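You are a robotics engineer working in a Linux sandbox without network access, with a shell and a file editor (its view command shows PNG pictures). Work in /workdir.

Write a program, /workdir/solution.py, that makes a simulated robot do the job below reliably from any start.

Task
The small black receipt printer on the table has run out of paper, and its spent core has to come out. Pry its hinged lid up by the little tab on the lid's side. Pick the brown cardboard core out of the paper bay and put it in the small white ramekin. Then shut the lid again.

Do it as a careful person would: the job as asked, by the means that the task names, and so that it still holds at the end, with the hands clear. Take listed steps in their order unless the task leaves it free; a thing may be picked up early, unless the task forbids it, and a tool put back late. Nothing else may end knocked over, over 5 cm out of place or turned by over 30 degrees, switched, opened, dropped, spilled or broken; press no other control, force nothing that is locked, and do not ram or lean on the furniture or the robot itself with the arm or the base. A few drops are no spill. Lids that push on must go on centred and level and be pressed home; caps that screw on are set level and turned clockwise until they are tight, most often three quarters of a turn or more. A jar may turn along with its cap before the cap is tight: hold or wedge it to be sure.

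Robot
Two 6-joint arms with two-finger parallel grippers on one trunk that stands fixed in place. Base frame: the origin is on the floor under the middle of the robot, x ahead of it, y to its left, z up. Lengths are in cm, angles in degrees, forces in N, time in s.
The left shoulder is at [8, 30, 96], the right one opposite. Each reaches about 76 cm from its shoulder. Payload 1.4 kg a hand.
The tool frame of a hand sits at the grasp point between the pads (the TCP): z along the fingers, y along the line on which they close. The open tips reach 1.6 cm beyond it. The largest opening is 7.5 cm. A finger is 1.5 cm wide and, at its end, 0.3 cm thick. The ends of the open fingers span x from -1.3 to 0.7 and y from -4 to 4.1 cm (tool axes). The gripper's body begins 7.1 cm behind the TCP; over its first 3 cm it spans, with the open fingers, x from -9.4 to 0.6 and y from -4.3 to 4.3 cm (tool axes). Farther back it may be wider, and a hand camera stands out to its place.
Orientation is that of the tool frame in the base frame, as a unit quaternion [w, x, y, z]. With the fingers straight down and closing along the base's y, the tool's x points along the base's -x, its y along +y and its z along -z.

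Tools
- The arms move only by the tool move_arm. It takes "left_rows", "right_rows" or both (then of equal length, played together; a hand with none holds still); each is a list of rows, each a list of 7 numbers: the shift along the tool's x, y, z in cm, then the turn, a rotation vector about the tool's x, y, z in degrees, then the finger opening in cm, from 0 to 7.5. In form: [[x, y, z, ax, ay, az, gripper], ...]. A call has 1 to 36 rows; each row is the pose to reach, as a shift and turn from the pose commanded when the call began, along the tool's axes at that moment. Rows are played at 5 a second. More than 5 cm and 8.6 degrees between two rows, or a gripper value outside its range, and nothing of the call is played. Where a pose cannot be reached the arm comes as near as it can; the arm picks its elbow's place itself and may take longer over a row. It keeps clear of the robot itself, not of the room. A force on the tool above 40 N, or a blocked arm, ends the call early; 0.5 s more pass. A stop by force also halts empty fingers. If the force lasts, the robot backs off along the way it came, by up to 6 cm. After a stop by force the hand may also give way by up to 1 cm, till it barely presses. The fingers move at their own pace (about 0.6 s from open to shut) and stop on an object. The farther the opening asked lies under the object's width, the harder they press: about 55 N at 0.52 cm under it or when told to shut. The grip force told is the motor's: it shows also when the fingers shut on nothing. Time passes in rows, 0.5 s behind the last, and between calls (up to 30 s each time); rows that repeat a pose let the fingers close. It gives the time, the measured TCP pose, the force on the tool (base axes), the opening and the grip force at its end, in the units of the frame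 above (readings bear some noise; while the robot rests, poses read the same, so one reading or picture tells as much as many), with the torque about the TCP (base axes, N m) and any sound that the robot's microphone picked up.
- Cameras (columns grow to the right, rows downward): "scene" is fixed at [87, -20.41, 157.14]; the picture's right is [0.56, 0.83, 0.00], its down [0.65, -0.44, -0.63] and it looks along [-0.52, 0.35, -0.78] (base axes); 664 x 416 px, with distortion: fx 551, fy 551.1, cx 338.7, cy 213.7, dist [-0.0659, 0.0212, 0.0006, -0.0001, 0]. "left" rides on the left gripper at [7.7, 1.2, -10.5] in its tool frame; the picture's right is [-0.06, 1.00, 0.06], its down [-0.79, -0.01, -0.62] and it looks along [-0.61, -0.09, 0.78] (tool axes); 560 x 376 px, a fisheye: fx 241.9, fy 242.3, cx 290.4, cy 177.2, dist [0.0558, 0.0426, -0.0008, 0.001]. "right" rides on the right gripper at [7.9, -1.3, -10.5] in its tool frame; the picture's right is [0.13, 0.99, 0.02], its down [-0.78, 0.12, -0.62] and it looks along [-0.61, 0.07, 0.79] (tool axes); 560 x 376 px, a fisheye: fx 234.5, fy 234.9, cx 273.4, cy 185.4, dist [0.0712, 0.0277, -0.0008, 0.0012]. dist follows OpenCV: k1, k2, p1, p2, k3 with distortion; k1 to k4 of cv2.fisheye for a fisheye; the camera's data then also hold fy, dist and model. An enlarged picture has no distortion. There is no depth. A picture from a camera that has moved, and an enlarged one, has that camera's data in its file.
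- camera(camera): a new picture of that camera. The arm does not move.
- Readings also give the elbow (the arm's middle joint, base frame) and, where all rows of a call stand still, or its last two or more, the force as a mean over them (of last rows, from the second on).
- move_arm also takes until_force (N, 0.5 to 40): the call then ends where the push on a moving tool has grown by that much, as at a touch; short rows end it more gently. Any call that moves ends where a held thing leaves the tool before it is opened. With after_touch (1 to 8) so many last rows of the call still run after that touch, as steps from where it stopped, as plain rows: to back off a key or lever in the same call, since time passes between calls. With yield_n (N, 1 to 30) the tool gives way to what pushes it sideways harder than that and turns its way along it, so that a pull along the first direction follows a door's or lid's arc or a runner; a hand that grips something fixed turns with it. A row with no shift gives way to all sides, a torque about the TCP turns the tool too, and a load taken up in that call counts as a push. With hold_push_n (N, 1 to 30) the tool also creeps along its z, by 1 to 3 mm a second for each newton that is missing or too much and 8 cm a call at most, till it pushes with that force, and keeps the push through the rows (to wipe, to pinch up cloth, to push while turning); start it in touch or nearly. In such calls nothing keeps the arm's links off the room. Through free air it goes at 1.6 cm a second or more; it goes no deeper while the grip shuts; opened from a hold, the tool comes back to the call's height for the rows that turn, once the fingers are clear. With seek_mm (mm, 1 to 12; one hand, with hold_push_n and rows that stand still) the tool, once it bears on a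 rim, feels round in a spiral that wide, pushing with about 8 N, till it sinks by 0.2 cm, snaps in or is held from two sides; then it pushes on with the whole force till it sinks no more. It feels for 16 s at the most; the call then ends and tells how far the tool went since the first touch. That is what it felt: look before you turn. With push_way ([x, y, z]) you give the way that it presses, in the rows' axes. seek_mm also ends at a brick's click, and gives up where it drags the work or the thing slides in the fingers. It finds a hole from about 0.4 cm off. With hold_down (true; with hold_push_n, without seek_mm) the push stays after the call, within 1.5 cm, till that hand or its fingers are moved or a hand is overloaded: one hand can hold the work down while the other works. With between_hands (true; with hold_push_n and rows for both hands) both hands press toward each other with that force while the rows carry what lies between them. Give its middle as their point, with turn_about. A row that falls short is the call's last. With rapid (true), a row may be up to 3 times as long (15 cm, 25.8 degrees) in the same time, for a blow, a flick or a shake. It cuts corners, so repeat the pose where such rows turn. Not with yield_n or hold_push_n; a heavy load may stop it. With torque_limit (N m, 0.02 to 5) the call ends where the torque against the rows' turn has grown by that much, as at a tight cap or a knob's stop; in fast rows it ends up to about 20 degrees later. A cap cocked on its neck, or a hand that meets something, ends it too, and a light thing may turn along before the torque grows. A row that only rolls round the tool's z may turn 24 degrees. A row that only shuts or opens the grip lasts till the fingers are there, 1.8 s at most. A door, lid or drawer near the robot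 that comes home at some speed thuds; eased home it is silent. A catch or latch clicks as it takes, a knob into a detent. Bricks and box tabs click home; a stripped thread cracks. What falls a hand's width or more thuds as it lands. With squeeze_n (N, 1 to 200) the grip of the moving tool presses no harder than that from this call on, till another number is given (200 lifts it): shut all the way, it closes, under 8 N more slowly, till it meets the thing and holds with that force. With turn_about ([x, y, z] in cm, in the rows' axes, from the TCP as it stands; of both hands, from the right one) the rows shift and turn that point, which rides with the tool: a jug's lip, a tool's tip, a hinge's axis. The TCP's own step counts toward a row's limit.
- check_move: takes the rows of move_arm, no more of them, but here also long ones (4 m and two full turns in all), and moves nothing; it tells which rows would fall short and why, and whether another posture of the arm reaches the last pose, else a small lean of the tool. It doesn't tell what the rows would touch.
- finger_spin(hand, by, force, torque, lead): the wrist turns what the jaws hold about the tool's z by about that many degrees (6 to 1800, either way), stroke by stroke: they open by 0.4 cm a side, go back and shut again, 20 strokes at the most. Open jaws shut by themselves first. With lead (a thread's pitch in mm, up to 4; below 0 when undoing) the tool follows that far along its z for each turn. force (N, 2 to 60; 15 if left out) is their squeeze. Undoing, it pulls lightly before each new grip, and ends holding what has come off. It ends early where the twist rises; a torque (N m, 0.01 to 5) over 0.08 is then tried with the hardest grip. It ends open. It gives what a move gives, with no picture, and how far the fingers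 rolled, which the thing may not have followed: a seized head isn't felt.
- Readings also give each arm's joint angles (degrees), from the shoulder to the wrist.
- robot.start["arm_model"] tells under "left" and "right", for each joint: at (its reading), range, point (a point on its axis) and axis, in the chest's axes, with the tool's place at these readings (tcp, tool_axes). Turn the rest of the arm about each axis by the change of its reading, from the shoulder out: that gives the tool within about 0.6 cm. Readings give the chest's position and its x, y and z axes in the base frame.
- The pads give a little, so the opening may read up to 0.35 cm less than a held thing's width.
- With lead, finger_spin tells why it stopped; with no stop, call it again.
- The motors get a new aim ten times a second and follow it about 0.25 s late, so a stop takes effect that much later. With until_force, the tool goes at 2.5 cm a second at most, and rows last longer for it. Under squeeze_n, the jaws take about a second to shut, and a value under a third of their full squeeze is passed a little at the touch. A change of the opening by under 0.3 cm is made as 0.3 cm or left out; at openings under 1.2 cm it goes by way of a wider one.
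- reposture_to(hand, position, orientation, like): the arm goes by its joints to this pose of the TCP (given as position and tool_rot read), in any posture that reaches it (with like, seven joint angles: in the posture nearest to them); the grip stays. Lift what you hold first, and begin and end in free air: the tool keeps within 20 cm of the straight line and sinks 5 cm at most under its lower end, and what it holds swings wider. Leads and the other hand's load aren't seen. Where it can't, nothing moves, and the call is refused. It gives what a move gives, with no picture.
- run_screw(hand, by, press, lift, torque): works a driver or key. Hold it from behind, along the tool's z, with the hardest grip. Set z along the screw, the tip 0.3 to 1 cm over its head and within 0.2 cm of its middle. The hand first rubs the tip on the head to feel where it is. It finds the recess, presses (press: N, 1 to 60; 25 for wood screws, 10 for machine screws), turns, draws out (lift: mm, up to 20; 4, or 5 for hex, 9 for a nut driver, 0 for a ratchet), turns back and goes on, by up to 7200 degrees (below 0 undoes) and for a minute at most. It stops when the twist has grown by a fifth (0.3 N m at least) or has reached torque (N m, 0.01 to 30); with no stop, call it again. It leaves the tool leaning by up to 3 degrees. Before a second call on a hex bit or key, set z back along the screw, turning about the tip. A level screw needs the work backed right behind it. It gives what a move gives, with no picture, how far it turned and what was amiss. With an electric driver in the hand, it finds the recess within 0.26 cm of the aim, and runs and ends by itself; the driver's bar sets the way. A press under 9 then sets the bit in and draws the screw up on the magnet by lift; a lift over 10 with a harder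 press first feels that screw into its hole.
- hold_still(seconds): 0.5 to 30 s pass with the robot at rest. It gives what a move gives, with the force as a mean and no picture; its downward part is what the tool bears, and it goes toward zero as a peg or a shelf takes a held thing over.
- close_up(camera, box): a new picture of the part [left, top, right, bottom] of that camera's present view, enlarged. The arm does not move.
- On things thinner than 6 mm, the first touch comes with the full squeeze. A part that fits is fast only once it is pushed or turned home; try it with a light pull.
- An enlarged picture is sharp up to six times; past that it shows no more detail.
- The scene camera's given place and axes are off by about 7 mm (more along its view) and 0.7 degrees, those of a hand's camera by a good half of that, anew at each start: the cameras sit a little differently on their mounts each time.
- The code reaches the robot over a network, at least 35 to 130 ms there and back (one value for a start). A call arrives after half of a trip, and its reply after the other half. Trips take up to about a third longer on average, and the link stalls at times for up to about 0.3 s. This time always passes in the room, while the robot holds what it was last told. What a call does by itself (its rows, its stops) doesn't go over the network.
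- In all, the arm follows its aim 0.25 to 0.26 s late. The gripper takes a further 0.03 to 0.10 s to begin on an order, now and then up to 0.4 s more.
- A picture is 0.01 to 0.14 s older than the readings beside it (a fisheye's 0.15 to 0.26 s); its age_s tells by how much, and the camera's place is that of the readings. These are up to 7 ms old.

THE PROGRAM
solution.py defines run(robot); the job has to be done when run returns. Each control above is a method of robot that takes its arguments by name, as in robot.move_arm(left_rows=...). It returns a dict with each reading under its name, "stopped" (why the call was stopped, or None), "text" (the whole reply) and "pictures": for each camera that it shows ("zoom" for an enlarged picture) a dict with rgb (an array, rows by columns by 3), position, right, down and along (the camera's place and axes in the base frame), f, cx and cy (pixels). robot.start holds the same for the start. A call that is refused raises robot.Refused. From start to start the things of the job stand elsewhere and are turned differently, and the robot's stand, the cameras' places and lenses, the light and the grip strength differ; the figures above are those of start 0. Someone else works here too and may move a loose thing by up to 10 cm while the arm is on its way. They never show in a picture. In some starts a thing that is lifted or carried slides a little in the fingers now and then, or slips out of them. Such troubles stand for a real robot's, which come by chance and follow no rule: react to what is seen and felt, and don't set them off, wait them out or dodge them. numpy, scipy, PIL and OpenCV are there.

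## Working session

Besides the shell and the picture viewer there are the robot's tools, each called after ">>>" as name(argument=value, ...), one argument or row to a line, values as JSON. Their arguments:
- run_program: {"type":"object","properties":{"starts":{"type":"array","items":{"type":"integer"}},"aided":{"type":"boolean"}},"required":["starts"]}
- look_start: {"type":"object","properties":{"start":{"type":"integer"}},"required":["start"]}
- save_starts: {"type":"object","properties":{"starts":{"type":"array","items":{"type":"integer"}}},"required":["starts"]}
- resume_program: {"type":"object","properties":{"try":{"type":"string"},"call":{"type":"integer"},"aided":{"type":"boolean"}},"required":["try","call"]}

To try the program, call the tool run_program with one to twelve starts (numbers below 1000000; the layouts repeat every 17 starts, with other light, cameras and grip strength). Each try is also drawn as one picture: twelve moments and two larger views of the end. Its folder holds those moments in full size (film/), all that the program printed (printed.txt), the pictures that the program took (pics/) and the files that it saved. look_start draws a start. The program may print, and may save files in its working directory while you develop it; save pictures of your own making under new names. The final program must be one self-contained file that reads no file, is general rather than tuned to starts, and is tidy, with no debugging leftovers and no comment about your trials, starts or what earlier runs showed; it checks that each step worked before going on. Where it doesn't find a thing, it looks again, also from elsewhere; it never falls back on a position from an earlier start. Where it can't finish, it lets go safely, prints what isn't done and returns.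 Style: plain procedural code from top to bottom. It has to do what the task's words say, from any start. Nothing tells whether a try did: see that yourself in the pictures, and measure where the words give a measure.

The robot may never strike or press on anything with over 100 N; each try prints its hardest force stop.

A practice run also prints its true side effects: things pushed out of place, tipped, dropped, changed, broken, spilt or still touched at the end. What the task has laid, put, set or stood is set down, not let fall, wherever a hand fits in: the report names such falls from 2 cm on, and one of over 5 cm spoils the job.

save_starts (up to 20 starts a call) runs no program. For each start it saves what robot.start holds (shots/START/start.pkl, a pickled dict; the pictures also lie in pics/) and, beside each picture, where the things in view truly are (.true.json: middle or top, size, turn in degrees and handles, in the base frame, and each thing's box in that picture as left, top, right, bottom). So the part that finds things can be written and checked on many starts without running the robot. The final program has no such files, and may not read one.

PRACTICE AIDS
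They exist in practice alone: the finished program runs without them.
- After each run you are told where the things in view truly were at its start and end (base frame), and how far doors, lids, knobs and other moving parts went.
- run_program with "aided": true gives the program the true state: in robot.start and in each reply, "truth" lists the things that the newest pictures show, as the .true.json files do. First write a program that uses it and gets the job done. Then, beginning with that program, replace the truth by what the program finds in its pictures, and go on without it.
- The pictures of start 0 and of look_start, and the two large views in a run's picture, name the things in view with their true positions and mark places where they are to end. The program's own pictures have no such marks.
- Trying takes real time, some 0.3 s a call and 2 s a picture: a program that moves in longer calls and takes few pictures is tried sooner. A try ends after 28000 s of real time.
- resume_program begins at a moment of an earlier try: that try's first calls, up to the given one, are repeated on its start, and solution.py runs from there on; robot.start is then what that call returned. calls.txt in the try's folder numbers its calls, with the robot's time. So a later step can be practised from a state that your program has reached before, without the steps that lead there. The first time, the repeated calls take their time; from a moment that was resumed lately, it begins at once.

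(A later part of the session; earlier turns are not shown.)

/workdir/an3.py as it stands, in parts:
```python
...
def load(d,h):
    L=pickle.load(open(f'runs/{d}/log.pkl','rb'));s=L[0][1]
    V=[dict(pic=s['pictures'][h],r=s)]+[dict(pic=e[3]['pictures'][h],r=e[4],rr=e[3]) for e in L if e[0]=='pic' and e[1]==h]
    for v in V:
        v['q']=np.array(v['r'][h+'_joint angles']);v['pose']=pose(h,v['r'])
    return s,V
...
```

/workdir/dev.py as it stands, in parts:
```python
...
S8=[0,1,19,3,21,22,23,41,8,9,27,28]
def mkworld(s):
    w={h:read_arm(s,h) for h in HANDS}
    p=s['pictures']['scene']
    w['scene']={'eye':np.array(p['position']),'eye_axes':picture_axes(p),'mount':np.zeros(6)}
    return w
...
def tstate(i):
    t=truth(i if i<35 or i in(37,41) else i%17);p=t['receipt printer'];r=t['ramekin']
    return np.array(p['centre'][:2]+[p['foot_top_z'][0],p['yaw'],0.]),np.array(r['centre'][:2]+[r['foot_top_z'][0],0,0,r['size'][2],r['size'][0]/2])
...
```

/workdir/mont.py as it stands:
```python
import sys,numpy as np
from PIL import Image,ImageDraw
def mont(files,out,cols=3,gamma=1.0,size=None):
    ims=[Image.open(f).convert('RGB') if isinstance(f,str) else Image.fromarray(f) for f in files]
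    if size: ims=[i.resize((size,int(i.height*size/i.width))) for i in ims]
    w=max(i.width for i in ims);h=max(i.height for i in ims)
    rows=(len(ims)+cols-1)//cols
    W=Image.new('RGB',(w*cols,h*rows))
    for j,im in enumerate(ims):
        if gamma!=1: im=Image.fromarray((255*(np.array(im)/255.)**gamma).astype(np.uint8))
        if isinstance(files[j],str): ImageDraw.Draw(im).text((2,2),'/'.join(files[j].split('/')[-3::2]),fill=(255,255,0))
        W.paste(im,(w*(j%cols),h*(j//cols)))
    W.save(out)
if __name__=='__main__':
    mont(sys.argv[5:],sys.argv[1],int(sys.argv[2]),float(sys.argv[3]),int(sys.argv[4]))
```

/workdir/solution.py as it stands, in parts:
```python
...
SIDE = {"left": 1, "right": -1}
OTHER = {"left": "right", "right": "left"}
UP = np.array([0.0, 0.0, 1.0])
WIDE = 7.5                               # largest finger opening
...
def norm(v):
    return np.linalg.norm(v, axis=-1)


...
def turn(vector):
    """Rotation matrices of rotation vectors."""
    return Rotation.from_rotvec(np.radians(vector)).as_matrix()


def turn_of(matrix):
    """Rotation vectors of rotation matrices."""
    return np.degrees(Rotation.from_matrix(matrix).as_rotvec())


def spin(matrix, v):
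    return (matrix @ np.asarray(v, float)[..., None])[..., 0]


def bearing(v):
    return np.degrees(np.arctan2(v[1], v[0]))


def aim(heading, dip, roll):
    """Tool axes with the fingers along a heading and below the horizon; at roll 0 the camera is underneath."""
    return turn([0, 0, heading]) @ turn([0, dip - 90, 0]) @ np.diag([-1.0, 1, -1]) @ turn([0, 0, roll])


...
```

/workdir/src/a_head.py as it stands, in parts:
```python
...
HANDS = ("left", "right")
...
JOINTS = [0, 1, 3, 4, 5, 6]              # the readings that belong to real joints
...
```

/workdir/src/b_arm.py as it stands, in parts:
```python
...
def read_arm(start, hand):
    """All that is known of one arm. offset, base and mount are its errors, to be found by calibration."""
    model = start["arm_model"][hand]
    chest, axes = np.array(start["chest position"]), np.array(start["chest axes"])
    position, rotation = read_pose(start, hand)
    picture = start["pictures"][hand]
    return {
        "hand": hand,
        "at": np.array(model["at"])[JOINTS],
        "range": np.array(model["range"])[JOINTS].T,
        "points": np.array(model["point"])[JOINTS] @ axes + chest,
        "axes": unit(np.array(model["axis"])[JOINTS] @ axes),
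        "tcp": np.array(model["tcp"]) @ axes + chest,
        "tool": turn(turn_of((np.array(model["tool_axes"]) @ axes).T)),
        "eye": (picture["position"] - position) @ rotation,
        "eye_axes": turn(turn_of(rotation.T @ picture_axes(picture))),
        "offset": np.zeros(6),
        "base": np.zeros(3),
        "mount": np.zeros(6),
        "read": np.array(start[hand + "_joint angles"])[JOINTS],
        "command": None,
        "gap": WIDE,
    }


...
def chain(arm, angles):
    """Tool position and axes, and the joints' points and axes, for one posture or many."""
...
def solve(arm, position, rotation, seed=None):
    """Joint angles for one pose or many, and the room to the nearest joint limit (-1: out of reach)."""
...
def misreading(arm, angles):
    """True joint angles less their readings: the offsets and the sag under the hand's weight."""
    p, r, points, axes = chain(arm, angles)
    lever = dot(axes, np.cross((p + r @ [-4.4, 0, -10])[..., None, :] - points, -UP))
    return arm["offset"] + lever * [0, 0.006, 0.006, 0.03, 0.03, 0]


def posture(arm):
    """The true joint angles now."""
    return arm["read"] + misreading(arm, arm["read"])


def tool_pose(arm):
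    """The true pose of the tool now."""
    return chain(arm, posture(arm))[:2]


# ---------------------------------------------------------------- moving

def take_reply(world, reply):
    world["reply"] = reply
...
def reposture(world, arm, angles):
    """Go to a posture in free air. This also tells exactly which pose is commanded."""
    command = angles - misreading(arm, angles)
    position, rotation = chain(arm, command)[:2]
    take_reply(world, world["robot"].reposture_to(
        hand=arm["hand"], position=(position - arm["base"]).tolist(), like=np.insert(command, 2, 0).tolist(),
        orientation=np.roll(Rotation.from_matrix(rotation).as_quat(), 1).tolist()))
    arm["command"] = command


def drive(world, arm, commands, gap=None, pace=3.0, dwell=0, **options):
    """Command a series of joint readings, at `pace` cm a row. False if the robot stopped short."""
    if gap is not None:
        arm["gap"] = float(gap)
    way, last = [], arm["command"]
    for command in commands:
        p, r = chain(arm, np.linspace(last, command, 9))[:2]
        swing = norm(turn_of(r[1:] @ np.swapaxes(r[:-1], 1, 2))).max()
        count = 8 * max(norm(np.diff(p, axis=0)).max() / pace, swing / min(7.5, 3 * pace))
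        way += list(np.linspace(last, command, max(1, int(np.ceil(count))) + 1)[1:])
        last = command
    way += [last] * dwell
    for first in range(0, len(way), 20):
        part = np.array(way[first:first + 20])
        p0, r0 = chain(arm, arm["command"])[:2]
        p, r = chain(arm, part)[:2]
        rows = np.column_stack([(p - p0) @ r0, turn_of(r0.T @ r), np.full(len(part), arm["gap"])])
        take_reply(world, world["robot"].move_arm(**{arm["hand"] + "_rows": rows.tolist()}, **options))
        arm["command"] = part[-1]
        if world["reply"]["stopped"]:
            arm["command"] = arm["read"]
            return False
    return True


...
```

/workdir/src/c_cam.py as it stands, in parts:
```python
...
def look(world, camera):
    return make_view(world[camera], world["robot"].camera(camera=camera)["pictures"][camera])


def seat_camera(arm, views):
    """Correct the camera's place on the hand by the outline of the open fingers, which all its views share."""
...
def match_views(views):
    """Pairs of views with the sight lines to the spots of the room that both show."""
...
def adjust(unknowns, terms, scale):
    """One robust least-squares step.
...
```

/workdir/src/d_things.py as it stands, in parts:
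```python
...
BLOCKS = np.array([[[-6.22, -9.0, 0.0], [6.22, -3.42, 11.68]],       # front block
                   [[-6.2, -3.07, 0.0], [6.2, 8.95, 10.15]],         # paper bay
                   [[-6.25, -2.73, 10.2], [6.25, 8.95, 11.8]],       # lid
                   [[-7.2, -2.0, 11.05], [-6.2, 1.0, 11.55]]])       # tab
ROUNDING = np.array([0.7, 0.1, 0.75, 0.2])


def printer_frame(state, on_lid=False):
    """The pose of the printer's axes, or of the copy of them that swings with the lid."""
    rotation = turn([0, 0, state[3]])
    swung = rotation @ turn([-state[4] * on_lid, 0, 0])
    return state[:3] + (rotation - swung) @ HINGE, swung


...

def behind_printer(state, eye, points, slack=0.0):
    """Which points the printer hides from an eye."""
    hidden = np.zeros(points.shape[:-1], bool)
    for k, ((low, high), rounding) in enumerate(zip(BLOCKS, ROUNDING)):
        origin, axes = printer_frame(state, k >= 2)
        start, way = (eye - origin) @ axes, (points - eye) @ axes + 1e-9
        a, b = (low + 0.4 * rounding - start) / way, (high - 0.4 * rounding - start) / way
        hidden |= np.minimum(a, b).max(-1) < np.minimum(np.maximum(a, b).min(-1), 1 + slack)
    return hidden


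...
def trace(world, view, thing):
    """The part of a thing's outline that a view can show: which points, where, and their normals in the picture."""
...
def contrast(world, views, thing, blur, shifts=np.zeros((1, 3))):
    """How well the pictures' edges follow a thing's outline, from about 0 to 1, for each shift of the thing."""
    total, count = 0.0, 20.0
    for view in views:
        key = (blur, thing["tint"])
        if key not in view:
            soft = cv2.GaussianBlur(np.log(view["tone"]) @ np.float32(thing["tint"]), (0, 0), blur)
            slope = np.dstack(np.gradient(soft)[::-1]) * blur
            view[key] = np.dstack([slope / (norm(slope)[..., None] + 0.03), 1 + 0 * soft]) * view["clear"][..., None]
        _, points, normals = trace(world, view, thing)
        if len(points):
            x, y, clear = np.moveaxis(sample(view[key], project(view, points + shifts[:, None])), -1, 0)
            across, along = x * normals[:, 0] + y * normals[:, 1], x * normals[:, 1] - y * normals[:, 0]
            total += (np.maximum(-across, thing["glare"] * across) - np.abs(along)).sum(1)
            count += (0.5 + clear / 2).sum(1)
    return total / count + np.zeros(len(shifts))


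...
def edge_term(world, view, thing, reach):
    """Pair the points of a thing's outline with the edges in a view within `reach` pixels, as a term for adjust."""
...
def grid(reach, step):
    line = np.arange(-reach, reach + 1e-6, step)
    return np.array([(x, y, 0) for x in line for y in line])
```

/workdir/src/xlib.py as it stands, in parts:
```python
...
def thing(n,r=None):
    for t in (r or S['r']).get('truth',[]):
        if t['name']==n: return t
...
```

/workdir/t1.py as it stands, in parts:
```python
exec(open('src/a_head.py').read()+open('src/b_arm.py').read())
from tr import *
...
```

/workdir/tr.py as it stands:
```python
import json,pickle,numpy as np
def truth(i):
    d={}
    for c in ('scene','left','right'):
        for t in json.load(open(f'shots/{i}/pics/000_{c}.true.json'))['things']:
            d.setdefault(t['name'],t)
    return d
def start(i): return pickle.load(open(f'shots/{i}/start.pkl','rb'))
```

```bash
cd /workdir && cat src/xlib.py | head -60; cat > t10.py <<'E'
from dev import *
for i in S8[:6]:
    s,V=pickle.load(open(f'runs/008_start{i}/views.pkl','rb'));w=mkworld(s)
    for h in HANDS:
        vs=[v for v in V if v['camera']==h];C=np.array([v['cmd'][h] for v in vs]);R=np.array([v['read'][h] for v in vs]);D=np.sign(np.diff(C,axis=0,prepend=[V[0]['cmd'][h]]))
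        E=C-R;o=[np.linalg.lstsq(np.c_[D[:,j],np.ones(7)],E[:,j],rcond=None) for j in range(6)]
        print(i,h[0],'fric',np.array([x[0][0] for x in o]),'const',np.array([x[0][1] for x in o]),'res',np.array([np.sqrt(x[1].sum()/5) for x in o]))
print(np.c_[E,D])
for i in range(17):
    tp,tr=tstate(i);t=truth(i);print(i,tp,tr,[(k,t[k]['centre']) for k in t if 'lantern' in k or 'glass' in k or 'core' in k])
E
python3 t10.py
```

```text
import numpy as np, pickle, time
from scipy.spatial.transform import Rotation as Rot
np.set_printoptions(precision=2,suppress=True,linewidth=200)
def rv(v): return Rot.from_rotvec(np.radians(v)).as_matrix()
def lg(R): return np.degrees(Rot.from_matrix(R).as_rotvec())
def aim(head,el,roll): return rv([0,0,head])@rv([0,-(90-el),0])@np.diag([-1.,1,-1])@rv([0,0,roll])
S={'log':[],'cmd':{},'gap':{'left':7.5,'right':7.5}}
def pose(h,r=None):
    r=r or S['r']
    return np.array(r[h+'_position']),Rot.from_quat(r[h+'_tool_rot'],scalar_first=True).as_matrix()
def init(robot):
    S['robot']=robot;S['r']=robot.start
    for h in ('left','right'):
        S['cmd'][h]=pose(h)
    S['log'].append(('start',robot.start))
def save(): pickle.dump(S['log'],open('log.pkl','wb'))
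def thing(n,r=None):
    for t in (r or S['r']).get('truth',[]):
        if t['name']==n: return t
def note(tag,h,r):
    S['r']=r
    S['log'].append((tag,h,S['cmd'][h],r))
    p,R=pose(h);c,C=S['cmd'][h]
    l=thing('receipt printer lid');pr=thing('receipt printer')
    print(tag,h,r['clock'],'err',p-c,lg(R@C.T),'F',r[h+'_force'],'gap',r[h+'_finger_gap'],r['stopped'],r.get('sound'),l and l['now'],pr and (pr['centre'],pr['yaw'],pr['tilt']))
def repost(h,p,R):
    r=S['robot'].reposture_to(hand=h,position=list(map(float,p)),orientation=Rot.from_matrix(R).as_quat(scalar_first=True).tolist())
    S['cmd'][h]=(np.array(p,float),R);note('repost',h,r)
def path(h,poses,gap=None,step=3,**kw):
    if gap is not None: S['gap'][h]=gap
    a,A=S['cmd'][h];L=[]
    for p,R in poses:
        p=np.array(p,float);w=lg(A.T@R);n=int(max(1,np.ceil(np.linalg.norm(p-a)/step),np.ceil(np.linalg.norm(w)/7)))
        L+=[(a+(p-a)*k/n,A@rv(w*k/n)) for k in range(1,n+1)];a,A=p,R
    while L:
        c,C=S['cmd'][h];part,L=L[:24],L[24:]
        rows=[[*map(float,C.T@(p-c)),*map(float,lg(C.T@R)),S['gap'][h]] for p,R in part]
        r=S['robot'].move_arm(**{h+'_rows':rows},**kw)
        S['cmd'][h]=part[-1];note('move',h,r)
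        if r['stopped']:
            print(r['text']);S['cmd'][h]=pose(h);break
    return r
def go(h,p,R,gap=None,fix=0,**kw):
    r=path(h,[(p,R)],gap,**kw)
    for k in range(fix):
        m,M=pose(h);c,C=S['cmd'][h]
        if np.linalg.norm(m-p)<0.1: break
        r=path(h,[(c+p-m,R@M.T@C)])
    return r
def shot(c,tag=''):
    r=S['robot'].camera(camera=c);S['log'].append(('pic',c,tag,r,S['r']));return r
def zoom(p,half,tag=''):
    pic=S['log'][0][1]['pictures']['scene'] if S['log'][0][1]['pictures'] else S['scene']
    d=np.array(p)-pic['position'];z=d@pic['along']
    u,v=pic['cx']+pic['f']*(d@pic['right'])/z, pic['cy']+pic['f']*(d@pic['down'])/z
    w=half*pic['f']/z
    u=np.clip(u,w*1.6,664-w*1.6);v=np.clip(v,w,416-w)
    r=S['robot'].close_up(camera='scene',box=[float(x) for x in (u-1.6*w,v-w,u+1.6*w,v+w)]);S['log'].append(('pic','zoom',tag,r,S['r']));return r
def pframe():
    p=thing('receipt printer')
0 l fric [0.18 0.75 0.77 0.7  0.41 0.34] const [-0.1   0.    0.01 -0.05 -0.12 -0.08] res [0.12 0.24 0.36 0.52 0.16 0.14]
0 r fric [0.13 0.74 0.55 0.37 0.42 0.27] const [ 0.1  -0.06 -0.    0.02  0.06  0.08] res [0.09 0.36 0.54 0.2  0.25 0.17]
1 l fric [0.15 0.58 0.35 0.3  0.4  0.3 ] const [-0.06 -0.04  0.04 -0.06 -0.01 -0.08] res [0.14 0.21 0.24 0.24 0.07 0.17]
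1 r fric [0.12 0.54 0.31 0.2  0.47 0.23] const [-0.04  0.19 -0.22  0.17  0.02 -0.04] res [0.13 0.46 0.46 0.27 0.15 0.11]
19 l fric [0.2  0.65 0.48 0.29 0.4  0.32] const [-0.02 -0.02 -0.12  0.13  0.03 -0.11] res [0.08 0.27 0.52 0.35 0.23 0.13]
19 r fric [0.11 0.73 0.46 0.28 0.41 0.34] const [-0.05 -0.04 -0.06 -0.04 -0.07 -0.09] res [0.12 0.23 0.17 0.19 0.18 0.13]
3 l fric [0.11 0.66 0.63 0.46 0.3  0.2 ] const [-0.03  0.02  0.   -0.02  0.01 -0.06] res [0.18 0.52 0.51 0.33 0.07 0.08]
3 r fric [0.17 0.72 0.57 0.47 0.37 0.35] const [-0.01 -0.01  0.04  0.04 -0.02  0.03] res [0.15 0.35 0.45 0.26 0.15 0.12]
21 l fric [0.14 0.75 0.54 0.3  0.26 0.29] const [ 0.    0.13 -0.16  0.1  -0.05  0.  ] res [0.15 0.34 0.81 0.53 0.09 0.19]
21 r fric [0.09 0.63 0.43 0.29 0.41 0.47] const [-0.12  0.13 -0.19  0.08 -0.02 -0.13] res [0.21 0.35 0.46 0.29 0.21 0.16]
22 l fric [0.15 0.77 0.74 0.63 0.45 0.38] const [-0.05  0.04  0.02 -0.05 -0.02 -0.03] res [0.2  0.24 0.58 0.47 0.14 0.2 ]
22 r fric [0.07 0.6  0.39 0.4  0.34 0.26] const [ 0.08  0.08 -0.1   0.03 -0.01 -0.05] res [0.11 0.21 0.37 0.21 0.21 0.13]
[[ 0.27  0.5  -0.18 -0.44 -0.21 -0.15  1.    1.   -1.   -1.   -1.   -1.  ]
 [ 0.05  0.8  -1.1   0.71  0.49  0.18  1.    1.   -1.    1.    1.    1.  ]
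 [-0.01  0.59 -0.34  0.37 -0.36  0.09 -1.    1.   -1.    1.   -1.    1.  ]
 [-0.08 -0.77  0.15 -0.11 -0.6   0.26 -1.   -1.    1.   -1.   -1.    1.  ]
 [ 0.16 -0.55  0.44 -0.56 -0.09  0.32 -1.   -1.    1.   -1.   -1.    1.  ]
 [-0.01  0.85 -0.7   0.27 -0.49 -0.28 -1.    1.   -1.    1.   -1.   -1.  ]
 [ 0.11 -0.24 -0.15  0.37  0.17 -0.49  1.   -1.   -1.    1.    1.   -1.  ]]
0 [ 61.1  -1.8  74.6 -50.    0. ] [42.4   5.   74.6   0.    0.    4.5   4.25] [('table lantern', [77.4, 18.4, 81.3])]
1 [ 54.1 -12.   74.3 -93.    0. ] [63.1  1.8 74.3  0.   0.   4.4  4.2] [('spent roll core', [57.1, -12.1, 79.0])]
2 [ 58.  -15.7  75.1 -93.    0. ] [53.6  7.2 75.1  0.   0.   4.   4.3] [('spent roll core', [61.0, -15.8, 79.9])]
3 [  56.6  -11.9   74.1 -132.     0. ] [60.3  8.8 74.1  0.   0.   4.4  4.2] [('table lantern', [79.0, -25.2, 80.8])]
4 [ 60.3 -12.5  74.1 -88.    0. ] [49.2  -0.7  74.1   0.    0.    4.1   4.05] []
5 [ 59.5  -1.3  74.8 -86.    0. ] [62.3  15.2  74.8   0.    0.    4.5   3.75] [('spent roll core', [62.5, -1.0, 79.5])]
6 [ 57.2 -12.9  75.1 -94.    0. ] [57.5  -0.4  75.1   0.    0.    4.1   4.15] [('spent roll core', [60.2, -13.1, 80.4])]
7 [  56.4   -6.5   74.4 -130.     0. ] [64.4 10.1 74.4  0.   0.   3.9  3.8] [('table lantern', [79.1, -19.1, 81.1])]
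8 [ 56.1  -4.8  75.2 -96.    0. ] [59.1 10.6 75.2  0.   0.   4.   4.3] [('spent roll core', [59.1, -5.1, 80.2])]
9 [ 57.7 -11.8  74.  -94.    0. ] [65.1   9.5  74.    0.    0.    4.2   4.15] [('spent roll core', [60.7, -12.0, 78.9])]
10 [ 57.4  -5.3  74.7 -95.    0. ] [64.1  11.7  74.7   0.    0.    4.2   3.85] [('spent roll core', [60.4, -5.6, 79.5])]
11 [ 61.8  -0.8  75.5 -49.    0. ] [48.2   8.   75.5   0.    0.    4.    3.95] [('table lantern', [77.5, 19.9, 82.2])]
12 [ 56.8 -11.7  76.  -95.    0. ] [56.7   4.9  76.    0.    0.    4.2   3.75] [('spent roll core', [59.8, -11.9, 80.8])]
13 [ 55.8  -8.3  75.7 -96.    0. ] [45.9 11.1 75.7  0.   0.   4.6  4. ] [('spent roll core', [58.8, -8.6, 80.9])]
14 [ 57.   -5.8  75.2 -89.    0. ] [51.4 10.2 75.2  0.   0.   4.2  4.2] [('spent roll core', [60.0, -5.7, 80.2])]
15 [ 54.4 -14.8  74.5 -96.    0. ] [62.5 -1.  74.5  0.   0.   4.2  3.9] [('spent roll core', [57.4, -15.1, 79.2]), ('table lantern', [80.3, -12.2, 81.2])]
16 [ 54.4  -9.2  74.  -89.    0. ] [49.6   5.6  74.    0.    0.    3.9   4.15] []
```

```bash
cd /workdir && cat > t11.py <<'E'
from dev import *
for d in ('005_start31','004_start31'):
  L=pickle.load(open(f'runs/{d}/log.pkl','rb'));s=L[0][1];a=read_arm(s,'left');X=[]
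  for e in L:
    if e[0]=='move':
        r=e[3];q=np.array(r['left_joint angles'])[JOINTS];qc,m=solve(a,*e[2],seed=q)
        p,R,P,A=chain(a,q);tau=np.cross(A,p-P)@r['left_force']/100+A@r['left_torque']
        X.append((qc-q,-tau))
        if d[2]=='5':print(qc-q,-tau,r['left_force'])
  X=np.array(X);print('K Nm/rad',(X[:,0]*X[:,1]).sum(0)/(X[:,0]**2).sum(0)*57.3)
print(r.keys());print([e[3]['text'] for e in L if e[0]=='move'][-1])
E
python3 t11.py
```

```text
[ 0.27  0.64 -0.37  0.41 -0.37  0.25] [ 0.79  1.29  1.06  0.35  0.02 -0.1 ] [0.2, 1.8, 3.2]
[ 0.13  0.76 -0.6  -0.36 -0.17  0.1 ] [-0.22  1.19 -0.25  0.51  0.48 -0.13] [-4.5, 1.7, 3.2]
[ 0.22  0.65 -0.7   0.76  0.32  0.1 ] [-0.44  1.93 -0.03  0.88  0.81 -0.17] [-6.1, 2.7, 4.4]
[ 0.38  0.74 -0.62  0.7   0.59  0.08] [ 0.49  2.1   0.38  0.9   0.43 -0.14] [-4.1, 3.4, 4.5]
[ 0.53  0.92 -0.59  0.29  0.85  0.16] [-0.04  1.06 -0.03  0.5   0.41 -0.06] [-3.4, 1.9, 2.4]
[ 0.53 -0.49 -0.11  0.33  0.85  0.16] [ 0.47 -1.92 -0.82 -0.67 -0.23  0.24] [1.7, 0.1, -4.0]
[ 0.43 -0.99  0.2  -0.09  0.45  0.16] [ 0.95 -2.69 -0.7  -1.09 -0.67  0.26] [5.1, -0.8, -5.6]
[ 0.33 -1.07  0.06 -0.17 -0.05  0.16] [ 1.09 -1.81 -0.4  -0.68 -0.58  0.18] [3.9, 0.1, -3.9]
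[ 0.33 -1.63  0.37 -1.11 -0.05  0.16] [ 0.98 -2.45 -0.66 -0.88 -0.6   0.25] [4.4, -0.3, -5.2]
[ 0.33 -1.78 -0.48 -1.52 -0.15  0.16] [ 0.85 -3.61 -1.52 -1.34 -0.61  0.28] [3.8, -0.4, -7.2]
[ 0.23 -2.2  -0.38 -2.59 -0.35  0.26] [ 0.43 -3.75 -1.27 -1.31 -0.64  0.3 ] [5.0, -1.8, -7.8]
[ 0.23 -2.61 -0.84 -2.83 -0.85  0.56] [ 0.83 -3.76 -1.1  -1.31 -0.84  0.3 ] [6.1, -1.6, -7.9]
[ 0.13 -2.99 -0.75 -3.83 -1.05  0.76] [ 0.41 -4.69 -1.62 -1.56 -0.79  0.4 ] [6.1, -2.4, -9.8]
[ 0.13 -3.34 -0.82 -4.81 -1.45  1.06] [ 0.17 -5.17 -1.6  -1.66 -0.97  0.43] [7.4, -3.7, -10.9]
[ 0.03 -3.87 -0.84 -5.76 -1.75  1.26] [ 0.96 -5.71 -2.11 -1.88 -1.13  0.47] [7.3, -2.0, -11.7]
[ 0.03 -3.97 -1.33 -6.47 -1.75  1.26] [ 0.65 -6.19 -2.21 -1.97 -1.26  0.47] [8.0, -3.2, -12.8]
[ 0.13 -0.94 -1.27 -2.96 -1.55  0.86] [ 0.38 -2.29 -1.61 -0.9  -0.18  0.2 ] [0.1, 0.6, -4.1]
[-0.1  -0.65  0.53 -0.52 -0.59  0.59] [ 0.83 -1.14  0.13 -0.37 -0.73  0.11] [4.5, -0.7, -2.0]
K Nm/rad [84.69 92.22 71.54 21.01 31.99 22.05]
K Nm/rad [-0.28  0.52  0.4  -1.28  0.23 -0.02]
dict_keys(['stopped', 'text', 'clock', 'left_position', 'left_tool_rot', 'left_force', 'left_torque', 'left_finger_gap', 'left_finger_force', 'left_joint angles', 'left_elbow', 'right_position', 'right_tool_rot', 'right_force', 'right_torque', 'right_finger_gap', 'right_finger_force', 'right_joint angles', 'right_elbow', "left joints allow a turn about the tool's z of", 'chest position', 'chest axes', 'truth', 'pictures'])
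clock: 20.4
left_position: [55.93, 2.26, 90.28]
left_tool_rot: [0.218, -0.284, 0.706, -0.611]
left_force: [5.4, -2.2, -6.5]
left_torque: [-0.05, -0.04, -0.1]
left_finger_gap: 7.5
left_finger_force: 0.1
left_joint angles: [16.5, 47.1, 0.0, 108.7, -55.1, 58.4, 86.7]
left_elbow: [26.48, 24.0, 114.01]
right_position: [49.03, -16.27, 101.21]
right_tool_rot: [0.353, -0.356, 0.853, 0.147]
right_force: [-1.1, -0.2, -0.3]
right_torque: [-0.03, 0.04, -0.03]
right_finger_gap: 7.5
right_finger_force: 0.1
right_joint angles: [11.6, 12.6, 0.0, 91.1, 36.6, 67.0, -25.3]
right_elbow: [13.59, -28.4, 121.8]
left joints allow a turn about the tool's z of: [200.0, -30.0]
chest position: [0.01, -0.02, 96.01]
chest axes: [[1.0, 0.0, -0.0001], [0.0, 1.0, 0.0], [0.0001, 0.0, 1.0]]
```

```bash
cd /workdir && python3 - <<'E'
p='src/b_arm.py';s=open(p).read()
a=s.index('\n\n# ---------------------------------------------------------------- moving')
s=s[:a]
s=s.replace('''"range": np.array(model["range"])[JOINTS].T,''','''"range": np.array(model["range"])[JOINTS].T + [[0, 0, 22, 0, 0, 0], [0] * 6],    # no straight elbow''')
open(p,'w').write(s)
p='src/d_things.py';s=open(p).read()
s=s.replace('''ROUNDING = np.array([0.7, 0.1, 0.75, 0.2])''','''ROUNDING = np.array([0.7, 0.1, 0.75, 0.2])
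BAY = np.array([[-5.8, -2.7, 1.0], [5.8, 8.55, 30.0]])               # the hollow in the paper bay''')
s=s.replace('''def behind_printer(state, eye, points, slack=0.0):''','''def box_distance(points, low, high):
    beyond = np.maximum(low - points, points - high)
    return norm(np.maximum(beyond, 0)) + np.minimum(beyond.max(-1), 0)


def behind_printer(state, eye, points):''')
s=s.replace('''        hidden |= np.minimum(a, b).max(-1) < np.minimum(np.maximum(a, b).min(-1), 1 + slack)
''','''        entry = np.minimum(a, b).max(-1)
        solid = (k != 1) | (box_distance(start + entry[..., None] * way, *BAY) > 0)
        hidden |= solid & (entry > 0) & (entry < np.minimum(np.maximum(a, b).min(-1), 1))
''').replace("hidden = np.zeros(points.shape[:-1], bool)","hidden = False")
s=s.replace('''        _, points, normals = trace(world, view, thing)
        if len(points):''','''        _, points, normals = trace(world, view, thing)
        if len(points):''')
open(p,'w').write(s)
E
cat > src/e_move.py <<'E'


# ---------------------------------------------------------------- planning

def arm_balls(arm, angles, gap):
    """Balls that cover the hand and the forearm: their centres, their radii and the room wanted around them."""
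    balls = []
    for z in np.linspace(1.4, -6.4, 12):
        radius = np.interp(z, [-5, -3, -1.2, 1.6], [1.2, 0.75, 0.38, 0.15])
        width = np.interp(z, [-5.4, -4.2, -2.8, -0.6, 1.6], [9.4, 6.2, 4.2, 2.35, 0.5])
        balls += [(x, side * (gap / 2 + radius), z, radius, 0.5)
                  for x in np.linspace(0.65 - radius, radius - width, 3) for side in (-1, 1)]
    balls += [(x, y, -8.3, 1.5, 1.2) for x in (-8.3, -5.7, -3.1, -0.5) for y in (-3.2, -1, 1, 3.2)]
    balls += [(-4.4, 0, z, 3.1, 1.5) for z in (-11, -14.5, -18)] + [(x, 0, -12.4, 1.2, 1.2) for x in (0, 2, 4, 6)]
    balls += [(*arm["eye"] - back * arm["eye_axes"][:, 2], radius, 1.2) for back, radius in ((1, 0.9), (2.2, 1.7))]
    balls = np.array(balls)
    p, r, points, axes = chain(arm, angles)
    links = [points[..., 4, :] - 3 * axes[..., 4, :], *np.linspace(points[..., 3, :], points[..., 2, :], 6)]
    centres = np.concatenate([p[..., None, :] + balls[:, :3] @ np.swapaxes(r, -1, -2), np.stack(links, -2)], -2)
    return centres, np.append(balls[:, 3], [4.0] * 7), np.append(balls[:, 4], [2.0] * 7)


def clearance(world, arm, angles, gap, lid=None, touch=None):
    """The least room around an arm, as a share of the room wanted. What is near the point of `touch` is left out."""
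    centres, radii, wanted = arm_balls(arm, angles, gap)
    state = world["printer"]["state"].copy()
    if lid is not None:
        state[4] = lid
    distance = centres[..., 2] - state[2]
    for k, ((low, high), rounding) in enumerate(zip(BLOCKS, ROUNDING / 2)):
        origin, axes = printer_frame(state, k >= 2)
        local = (centres - origin) @ axes
        to_block = box_distance(local, low + rounding, high - rounding) - rounding
        distance = np.minimum(distance, np.maximum(to_block, -box_distance(local, *BAY)) if k == 1 else to_block)
    if world["ramekin"]["state"] is not None:
        x, y, z, _, _, height, radius = world["ramekin"]["state"]
        aside, above = norm(centres[..., :2] - [x, y]) - radius, centres[..., 2] - z - height
        distance = np.minimum(distance, np.hypot(np.maximum(aside, 0), np.maximum(above, 0)))
    other = world[OTHER[arm["hand"]]]
    for centre, radius, _ in list(zip(*arm_balls(other, posture(other), other["gap"])))[::-1]:
        distance = np.minimum(distance, norm(centres - centre) - radius - 1)
    share = (distance - radii) / wanted
    if touch is not None:
        share[norm(centres - np.asarray(touch)[..., None, :]) < 2] = 9
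    return share.min(-1)


def ways(headings, dips, rolls):
    return np.array(list(itertools.product(headings, dips, rolls)), float)


def plan(world, arms, choices, stages, cost=0.0, sway=0.0):
    """The best arm and its postures for a series of stages, with the merit of each posture (good from 0.3 on).

    choices: rows of heading, dip and roll, each with a cost; they may change by about `sway` from stage to stage.
    stages: (a point in the room, the point of the tool that is to be there, the finger opening, the lid's angle).
    """
    rotations = np.array([aim(*choice) for choice in choices])
    changes = (norm(choices[:, None] - choices) / (sway + 1e-3)) ** 2
    plans = []
    for arm in arms:
        total, routes = cost + np.zeros(len(choices)), np.zeros((len(choices), 0, 7))
        for point, tip, gap, lid in stages:
            point = np.broadcast_to(point, choices.shape)
            angles, margin = solve(arm, point - spin(rotations, tip), rotations)
            merit, near = margin / 12, margin > 0
            merit[near] = np.minimum(merit[near], clearance(world, arm, angles[near], gap, lid, point[near]))
            before = (total + changes).argmin(1)
            total = (total + changes).min(1) + np.clip(1.5 - merit, 0, 2.5) ** 2 + 30 * (merit < 0.3)
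            routes = np.concatenate([routes[before], np.column_stack([angles, merit])[:, None]], 1)
        plans.append((total.min(), arm, routes[total.argmin()]))
    _, arm, route = min(plans, key=lambda item: item[0])
    return arm, route[:, :6], route[:, 6]


# ---------------------------------------------------------------- moving

PARK = np.array([-5.0, -12, 100, 60, 90, 0])
STIFFNESS = np.array([140, 140, 140, 17.5, 17.5, 17.5])     # of the joints, N cm a degree
FRICTION = np.array([0.1, 0.55, 0.4, 0.3, 0.3, 0.25])       # a joint's lag behind its command


def take_reply(world, reply):
    world["reply"] = reply
    for hand in HANDS:
        world[hand]["read"] = np.array(reply[hand + "_joint angles"])[JOINTS]


def reposture(world, arm, angles):
    """Go to a posture in free air. This also tells exactly which pose is commanded."""
    command = angles - misreading(arm, angles)
    position, rotation = chain(arm, command)[:2]
    take_reply(world, world["robot"].reposture_to(
        hand=arm["hand"], position=(position - arm["base"]).tolist(), like=np.insert(command, 2, 0).tolist(),
        orientation=np.roll(Rotation.from_matrix(rotation).as_quat(), 1).tolist()))
    arm["command"] = command


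def drive(world, arm, commands, gap=None, pace=3.0, dwell=0, **options):
    """Command a series of joint readings, at `pace` cm a row. False if the robot stopped short."""
    if gap is not None:
        arm["gap"] = float(gap)
    way, last = [], arm["command"]
    for command in commands:
        p, r = chain(arm, np.linspace(last, command, 9))[:2]
        swing = norm(turn_of(r[1:] @ np.swapaxes(r[:-1], 1, 2))).max()
        count = 8 * max(norm(np.diff(p, axis=0)).max() / pace, swing / min(7.5, 3 * pace))
        way += list(np.linspace(last, command, max(1, int(np.ceil(count))) + 1)[1:])
        last = command
    way += [last] * dwell
    for first in range(0, len(way), 20):
        part = np.array(way[first:first + 20])
        p0, r0 = chain(arm, arm["command"])[:2]
        p, r = chain(arm, part)[:2]
        rows = np.column_stack([(p - p0) @ r0, turn_of(r0.T @ r), np.full(len(part), arm["gap"])])
        take_reply(world, world["robot"].move_arm(**{arm["hand"] + "_rows": rows.tolist()}, **options))
        arm["command"] = part[-1]
        if world["reply"]["stopped"]:
            arm["command"] = arm["read"]
            return False
    return True


def go(world, arm, postures, **options):
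    """Move through true postures, leading each joint by its friction."""
    postures = np.atleast_2d(postures)
    lead = FRICTION * np.tanh(np.diff(postures, axis=0, prepend=[posture(arm)]) / 0.3)
    return drive(world, arm, postures - misreading(arm, postures) + lead, **options)


def settle(world, arm, angles, **options):
    """Move to a true posture and work off what the joints have fallen short by."""
    go(world, arm, angles, **options)
    for _ in range(3):
        if norm(chain(arm, angles)[0] - tool_pose(arm)[0]) < 0.15:
            break
        short = angles - posture(arm)
        lead = np.maximum((arm["command"] - arm["read"]) * np.sign(short), FRICTION) * np.tanh(short / 0.1)
        drive(world, arm, [arm["read"] + np.clip(0.8 * short + lead, -2, 2)])


def travel(world, arm, angles, gap=None):
    """Go to a posture through free air, drawing back on the way as far as is needed."""
    start = posture(arm)
    widest = arm["gap"] if gap is None else max(gap, arm["gap"])
    routes = []
    for out, back in itertools.product((0, 0.15, 0.35, 0.6, 1), repeat=2):
        route = np.array([start, start + out * (PARK - start), angles + back * (PARK - angles), angles])
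        room = clearance(world, arm, np.linspace(route[:-1], route[1:], 13)[1:].reshape(-1, 6), widest)
        routes.append((5 * min(room.min(), 2) - out - back, route))
    return go(world, arm, max(routes, key=lambda item: item[0])[1][1:], gap=gap, dwell=1)


def push(world, arm, rest, tip, force, **options):
    """Lean on what a point of the tool touches at the readings `rest`, by commanding the soft joints beyond them."""
    p, r, points, axes = chain(arm, rest + arm["offset"])
    beyond = np.cross(axes, p + r @ tip - points) @ force / STIFFNESS
    return drive(world, arm, [np.clip(rest + beyond + FRICTION * np.tanh(beyond / 0.5), *arm["range"])], **options)


def tool_point(arm, tip):
    position, rotation = tool_pose(arm)
    return position + rotation @ tip
E
cat > src/f_find.py <<'E'


# ---------------------------------------------------------------- finding

SURVEY = [(-45, 36, 0, 38), (-12, 36, 35, 35), (-20, 48, -25, 31), (-30, 58, -85, 31),     # heading, dip, roll and
          (-24, 29, -90, 34), (-55, 37, -75, 32), (-63, 39, -15, 32)]                      # distance, left hand
SIGHT = turn([0, -17, 0])               # its z is the way, in tool axes, that the fingers leave the camera free
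PLAY = [0.12, 0.1, 0.12, 0.12, 0.12, 0.2]


def search(world, views, thing, states, shifts, blur):
    """Give a thing the best of some states, each tried with some shifts. Returns its contrast."""
    best = -np.inf, None
    for state in states:
        thing["state"] = np.array(state, float)
        scores = contrast(world, views, thing, blur, shifts)
        thing["state"][:3] += shifts[scores.argmax()]
        best = max(best, (scores.max(), thing["state"]), key=lambda item: item[0])
    thing["state"] = best[1]
    return best[0]


def fit(world, views, thing, spread, reaches=(8, 5, 3, 2)):
    """Draw a thing's outline onto the nearest edges. Returns its contrast."""
    unknowns = [(thing, "state", thing["state"].copy(), spread)] + [(view, "play", 0, PLAY) for view in views]
    for reach in reaches:
        adjust(unknowns, [edge_term(world, view, thing, reach) for view in views], 1.5 * reach)
    return contrast(world, views, thing, 1)[0]


def calibrate(world, views, terms, scale):
    """One step toward the arms' true offsets. An arm's base is set so that its tool reads right at the start."""
    unknowns = [(view, "play", 0, PLAY) for view in views]
    for arm in (world[hand] for hand in HANDS):
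        base = arm["base"] + arm["tcp"] - chain(arm, arm["at"] + misreading(arm, arm["at"]))[0]
        unknowns += [(arm, "offset", 0, [0.4, 0.4, 0.4, 3, 3, 3]), (arm, "base", base, [0.2] * 3),
                     (arm, "mount", 0, [0.05, 0.03, 0.07, 0.3, 0.3, 0.3])]
    adjust(unknowns, terms, scale)


def survey(world, target):
    """Pictures of the table around a point, from all sides that the hands reach."""
    views = []
    for hand in HANDS:
        arm, side = world[hand], SIDE[hand]
        for heading, dip, roll, distance in SURVEY:
            sight = aim(side * heading, dip, side * roll)
            rotation = sight @ SIGHT.T
            angles, margin = solve(arm, target - distance * sight[:, 2] - rotation @ arm["eye"], rotation)
            if margin > 3:
                go(world, arm, angles, pace=4, dwell=1)
                views.append(look(world, hand))
        go(world, arm, PARK, pace=4)
        seat_camera(arm, [view for view in views if view["source"] is arm])
    return views


def find_things(world):
    """Calibrate the arms and find the printer and the ramekin."""
    printer, ramekin = world["printer"], world["ramekin"]
    views = survey(world, np.array([56.0, 0, 83]))
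    matches = [(match_misses, pair) for pair in match_views(views)]
    for scale in (30, 10, 4, 2):
        calibrate(world, views, matches, scale)
    search(world, views, printer, [(x, y, 75, yaw, 0) for x in (48, 64) for y in (-22, -6, 10)
                                   for yaw in range(-170, 0, 10)], grid(7.5, 1.5), 4)
    fit(world, views, printer, [3, 3, 2, 9, 0.01], (14, 10, 7, 5))
    printer["score"] = fit(world, views, printer, [3, 3, 2, 9, 2])
    table = printer["state"][2]
    search(world, views, ramekin, [(x, y, table, 0, 0, 4.2, 4.05) for x in (36, 51, 66) for y in range(-30, 31, 15)],
           grid(7.35, 0.7), 2)
    ramekin["score"] = fit(world, views, ramekin, [2, 2, 0.01, 0.01, 0.01, 0.4, 0.3], (6, 4, 3, 2))


def watch(world, arm, target, distance=30, dip=55):
    """Take a hand to where its camera has a free view of a point, from about that far and that steep."""
    toward = bearing(target - arm["points"][0])
    choices = ways(toward + np.arange(-45, 46, 15), range(35, 96, 10), (-70, -35, 0, 35, 70))
    tip = arm["eye"] + distance * SIGHT[:, 2]
    sights = np.array([aim(*choice) @ SIGHT[:, 2] for choice in choices])
    cost = ((np.degrees(np.arcsin(-sights[:, 2])) - dip) / 20) ** 2 + np.abs(choices[:, 2]) / 300
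    cost += 9 * behind_printer(world["printer"]["state"], target - distance * sights, target)
    travel(world, arm, plan(world, [arm], choices, [(target, tip, WIDE, None)], cost)[1][0], WIDE)
E
cat > src/x5.py <<'E'


import pickle
np.set_printoptions(precision=2,suppress=True,linewidth=200)
LOG=[]
def tr(w):
    d={t['name']:t for t in w['reply'].get('truth',[])}
    p=d.get('receipt printer',{});c=d.get('spent roll core',{})
    return (p.get('centre'),p.get('yaw'),p.get('tilt'),d.get('receipt printer lid',{}).get('now'),c.get('centre'),c.get('tilt'))
def zoom(w,p,half):
    pic=w['robot'].start['pictures']['scene']
    d=np.array(p)-pic['position'];z=d@pic['along']
    u,v=pic['cx']+pic['f']*(d@pic['right'])/z, pic['cy']+pic['f']*(d@pic['down'])/z
    h=min(200,half*pic['f']/z)
    u=np.clip(u,h*1.6,664-h*1.6);v=np.clip(v,h,416-h)
    w['robot'].close_up(camera='scene',box=[float(x) for x in (u-1.6*h,v-h,u+1.6*h,v+h)])
def place(w,p,lid=None):
    s=w['printer']['state'].copy()
    if lid is not None: s[4]=lid
    o,a=printer_frame(s,lid is not None);return o+a@p
def keep(w,tag,views):
    LOG.append((tag,[{k:v[k] for k in ('picture','read','pose','play')}|{'hand':v['source']['hand'],'gap':v['source']['gap']} for v in views],w['reply'].get('truth'),w['printer']['state'].copy()))
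    pickle.dump(({k:v for k,v in w.items() if k!='robot'},LOG),open('log.pkl','wb'))
def run(robot):
    w={'robot':robot,'printer':{'state':None,'tint':(-.33,-.33,-.33),'glare':.8},'ramekin':{'state':None,'tint':(.33,.33,.33),'glare':.3,'taper':.9,'lip':.4}}
    for h in HANDS: w[h]=read_arm(robot.start,h)
    for h in HANDS: reposture(w,w[h],PARK)
    find_things(w);pr=w['printer'];print(pr['state'],pr['score'],w['ramekin']['state'],tr(w))
    L,R=w['left'],w['right'];yaw=pr['state'][3]
    TIP=np.array([.5,3.78,1.45])
    ch=ways(yaw+np.arange(20,86,5),(-5,0,5,10),(-90,))
    _,q,m=plan(w,[L],ch,[(place(w,[-10,-2,10.3]),TIP,WIDE,0),(place(w,[-6.3,-.2,10.3]),TIP,WIDE,0)],((ch[:,0]-yaw-50)/40)**2+(ch[:,1]/15)**2)
    print('pry',q[1],m,bearing(chain(L,q[1])[1][:,2])-yaw)
    travel(w,L,q[0]);settle(w,L,q[0]);keep(w,'standoff',[look(w,'left')]);settle(w,L,q[1],pace=1)
    o,a=printer_frame(pr['state']);loc=lambda p:(p-o)@a
    print('tip',loc(tool_point(L,TIP)))
    END=np.array([.3,0,1.6])
    ch=ways(bearing(o-R['points'][0])+np.arange(-40,41,10),range(40,91,10),(-90,-60,-30,0,30,60,90))
    _,q2,m=plan(w,[R],ch,[(place(w,[-2,-6,z]),END,1.5,15) for z in (15,11.7)],((ch[:,1]-90)/40)**2)
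    print('hold',q2[1],m,chain(R,q2[1])[1][:,2])
    travel(w,R,q2[0],1.5);settle(w,R,q2[1],pace=1);rest=R['read']
    print('hold',loc(tool_point(R,END)))
    push(w,R,rest,END,-14*UP,pace=1)
    print('hold',loc(tool_point(R,END)),w['reply']['right_force'],tr(w))
    zoom(w,place(w,[-3,0,10]),12)
    rest=solve(L,tool_pose(L)[0]+[0,0,11.05-loc(tool_point(L,TIP))[2]],tool_pose(L)[1],posture(L))[0];rest-=misreading(L,rest)
    for F in np.arange(2,28,1.5):
        push(w,L,rest,TIP,F*UP+1*a[:,0],pace=1.5)
        t=loc(tool_point(L,TIP))
        print(F,t,w['reply']['stopped'],tr(w)[:4],[(k,w['reply'][k]) for k in w['reply'] if 'sound' in k or 'hear' in k])
        if t[2]>12.5: break
    zoom(w,place(w,[-3,0,12]),14)
    p,r=tool_pose(L);go(w,L,solve(L,p-5*a[:,0],r,posture(L))[0],dwell=1)
    go(w,R,q2[0]);watch(w,R,place(w,[0,0,13]),32,40)
    V=[look(w,h) for h in HANDS];s=pr['state'].copy()
    c=search(w,V,pr,[(*s[:4],l) for l in range(0,96,3)],grid(1,1),2);c2=fit(w,V,pr,[1,1,.01,3,5]);keep(w,'popped',V)
    print('popped',c,c2,pr['state'],tr(w))
    lid=pr['state'][4];A=np.linspace(lid,92,7)
    ch=ways(yaw+np.arange(20,111,5),(-20,-10,0,10,20),(-90,-75))
    st=[(place(w,[-9.5,-.5,9.8],lid),TIP,WIDE,lid),(place(w,[-6.4,-.5,9.8],lid),TIP,WIDE,lid)]+[(place(w,[-6.4,-.5,10.9],l),TIP,WIDE,l) for l in A]
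    _,q,m=plan(w,[L],ch,st,sway=25);print('arc',m,q[-1],[round(bearing(chain(L,x)[1][:,2])-yaw) for x in q])
    n=np.argmax(np.r_[m,0]<.3)
    if n>2:
        travel(w,L,q[0]);settle(w,L,q[1],pace=1);go(w,L,q[2:n],pace=1)
        print('arc end',tool_pose(L)[0]-chain(L,q[n-1])[0],tr(w));zoom(w,place(w,[-3,3,14]),14)
        p,r=tool_pose(L);go(w,L,solve(L,p-4*a[:,0]-4*r[:,2],r,posture(L))[0],dwell=1)
    travel(w,R,PARK)
    for arm in (L,R):
        watch(w,arm,place(w,[0,3,9]),22,60);keep(w,'bay',[look(w,arm['hand'])]);travel(w,arm,PARK)
    zoom(w,place(w,[0,3,10]),10);print(tr(w))
E
cat > mk.sh <<'E'
cat /workdir/src/[a-w]_*.py $@ > /workdir/solution.py
E
cat > fake.py <<'E'
"a dry robot: kinematics only, for checking plans"
from dev import *
def fakeworld(i):
    s=start(i);w=mkworld(s);tp,tr=tstate(i)
    w['printer']={'state':tp,'tint':(-.33,-.33,-.33),'glare':.8};w['ramekin']={'state':tr,'tint':(.33,.33,.33),'glare':.3,'taper':.9,'lip':.4}
    for h in HANDS: w[h]['read']=PARK.copy()
    return w
def place(w,p,lid=None):
    s=w['printer']['state'].copy()
    if lid is not None: s[4]=lid
    o,a=printer_frame(s,lid is not None);return o+a@p
def hd(arm,q,yaw=0):
    r=chain(arm,q)[1];return (round(bearing(r[:,2])-yaw),round(np.degrees(np.arcsin(-r[2,2]))),round(np.degrees(np.arctan2(r[2,1],-r[2,0]))))
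E
cat > t12.py <<'E'
from fake import *
for i in range(17):
    w=fakeworld(i);L,R=w['left'],w['right'];pr=w['printer'];yaw=pr['state'][3];t=time.time();o,a=printer_frame(pr['state'])
    TIP=np.array([.5,3.78,1.45])
    ch=ways(yaw+np.arange(20,86,5),(-5,0,5,10),(-90,))
    _,q,m=plan(w,[L],ch,[(place(w,[-10,-2,10.3]),TIP,WIDE,0),(place(w,[-6.3,-.2,10.3]),TIP,WIDE,0)],((ch[:,0]-yaw-50)/40)**2+(ch[:,1]/15)**2)
    L['read']=q[1]
    END=np.array([.3,0,1.6])
    ch=ways(bearing(o-R['points'][0])+np.arange(-40,41,10),range(40,91,10),(-90,-60,-30,0,30,60,90))
    _,q2,m2=plan(w,[R],ch,[(place(w,[-2,-6,z]),END,1.5,15) for z in (15,11.7)],((ch[:,1]-90)/40)**2)
    lid=30;A=np.linspace(lid,92,7)
    ch=ways(yaw+np.arange(20,111,5),(-20,-10,0,10,20),(-90,-75))
    st=[(place(w,[-9.5,-.5,9.8],lid),TIP,WIDE,lid),(place(w,[-6.4,-.5,9.8],lid),TIP,WIDE,lid)]+[(place(w,[-6.4,-.5,10.9],l),TIP,WIDE,l) for l in A]
    _,q3,m3=plan(w,[L],ch,st,sway=25)
    print(i,yaw,hd(L,q[1],yaw),q[1].round(),m,hd(R,q2[1]),m2,m3,hd(L,q3[1],yaw),hd(L,q3[-1],yaw),'%.1f'%(time.time()-t))
E
export OMP_NUM_THREADS=1 OPENBLAS_NUM_THREADS=1; python3 t12.py
```

```text
0 -50.0 (65, 5, -90) [ 40.  50. 114. -65. 144.  97.] [1.41 1.19] (17, 70, 60) [1.53 1.67] [2.52 2.32 2.08 2.16 2.26 2.32 2.37 2.4  2.42] (20, 10, -90) (20, 10, -90) 1.3
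1 -93.0 (45, 5, -90) [ 26.  54. 107. -65.  68.  88.] [1.48 1.75] (-20, 80, 30) [1.67 2.25] [2.33 2.33 2.25 2.26 2.3  2.33 2.33 2.33 1.76] (25, 0, -90) (25, 0, -90) 1.6
2 -93.0 (50, 0, -90) [ 29.  61.  94. -65.  76.  90.] [1.42 1.88] (-15, 80, 60) [1.65 2.25] [2.33 2.33 2.24 2.33 2.33 2.33 2.33 2.33 1.9 ] (45, 0, -90) (45, 0, -90) 1.6
3 -132.0 (55, 0, -90) [ 18.  83.  46. -40.  31.  90.] [1.87 1.74] (40, 80, -90) [1.46 1.62] [1.65 1.48 1.66 1.98 2.33 2.72 2.83 1.99 1.47] (80, -10, -75) (85, -10, -75) 1.3
4 -88.0 (45, 0, -90) [ 25.  63.  93. -66.  72.  90.] [1.33 1.86] (8, 80, 90) [1.56 1.56] [2.33 2.33 2.28 2.33 2.33 2.33 2.33 2.33 1.83] (40, 0, -90) (40, 0, -90) 1.6
5 -86.0 (45, 5, -90) [ 13.  52. 109. -65.  62.  87.] [1.54 1.75] (28, 70, 90) [2.37 1.81] [2.33 2.33 2.25 2.26 2.3  2.33 2.33 2.33 1.75] (25, 0, -90) (25, 0, -90) 1.5
6 -94.0 (45, 0, -90) [ 25.  60.  97. -66.  66.  90.] [1.33 1.8 ] (-12, 80, 60) [1.59 2.19] [2.62 2.76 2.28 2.44 2.57 2.67 2.69 2.65 1.65] (35, 0, -75) (35, 0, -75) 1.6
7 -130.0 (50, 0, -90) [ 13.  80.  53. -43.  23.  90.] [1.41 1.75] (-5, 70, 60) [2.01 2.01] [2.9  2.69 1.81 2.15 2.46 2.71 2.88 2.74 1.79] (75, 0, -75) (75, 0, -75) 1.6
8 -96.0 (50, 5, -90) [ 17.  51. 110. -65.  61.  87.] [1.62 1.58] (47, 80, -90) [1.42 1.5 ] [2.33 2.33 2.33 2.33 2.33 2.33 2.33 2.33 1.73] (30, 0, -90) (30, 0, -90) 1.6
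9 -94.0 (40, 0, -90) [ 22.  63.  92. -65.  58.  90.] [1.44 1.9 ] (-11, 80, 60) [1.62 2.22] [2.52 2.65 2.28 2.44 2.57 2.67 2.69 2.63 1.6 ] (35, 0, -75) (35, 0, -75) 1.6
10 -95.0 (50, 5, -90) [ 17.  53. 107. -64.  62.  87.] [1.68 1.58] (46, 80, -90) [1.35 1.48] [2.6  2.64 2.31 2.42 2.52 2.58 2.61 2.6  1.71] (30, 0, -75) (30, 0, -75) 1.8
11 -49.0 (60, 5, -90) [ 37.  47. 116. -66. 137.  95.] [1.27 1.28] (28, 70, 90) [1.77 1.81] [2.53 2.32 2.08 2.16 2.26 2.32 2.37 2.4  2.42] (20, 10, -90) (20, 10, -90) 1.3
12 -95.0 (45, 0, -90) [ 23.  58.  99. -66.  63.  90.] [1.37 1.8 ] (20, 80, 90) [1.68 2.29] [2.68 2.8  2.28 2.44 2.57 2.67 2.69 2.68 1.82] (35, 0, -75) (35, 0, -75) 1.5
13 -96.0 (40, 0, -90) [ 18.  57. 100. -68.  52.  90.] [1.3  1.68] (24, 80, 90) [1.61 2.23] [2.64 2.64 2.31 2.42 2.52 2.58 2.61 2.6  1.95] (30, 0, -75) (30, 0, -75) 1.4
14 -89.0 (45, 5, -90) [ 18.  51. 110. -65.  64.  88.] [1.52 1.75] (15, 80, 90) [1.49 1.49] [2.37 2.11 2.14 2.27 2.39 2.41 2.41 2.38 1.62] (20, 0, -75) (20, 0, -75) 1.3
15 -96.0 (40, 0, -90) [ 26.  61.  96. -67.  60.  90.] [1.29 1.75] (-23, 80, 30) [1.73 2.31] [2.59 2.64 2.31 2.42 2.52 2.58 2.61 2.57 1.53] (30, 0, -75) (30, 0, -75) 1.4
16 -89.0 (40, 5, -90) [ 22.  53. 110. -67.  63.  87.] [1.31 1.74] (-17, 80, 30) [1.5 2.1] [2.24 2.33 2.01 2.04 2.13 2.26 2.33 2.33 2.26] (20, 0, -90) (20, 0, -90) 1.3
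```

```bash
cd /workdir && sed -i 's/plan(w,\[L\],ch,st,sway=25)/plan(w,[L],ch,st,((ch[:,0]-yaw-50)\/40)**2+(ch[:,1]\/25)**2+((ch[:,2]+90)\/40)**2,sway=25)/' src/x5.py && sh mk.sh src/x5.py
```

```text
(no output)
```

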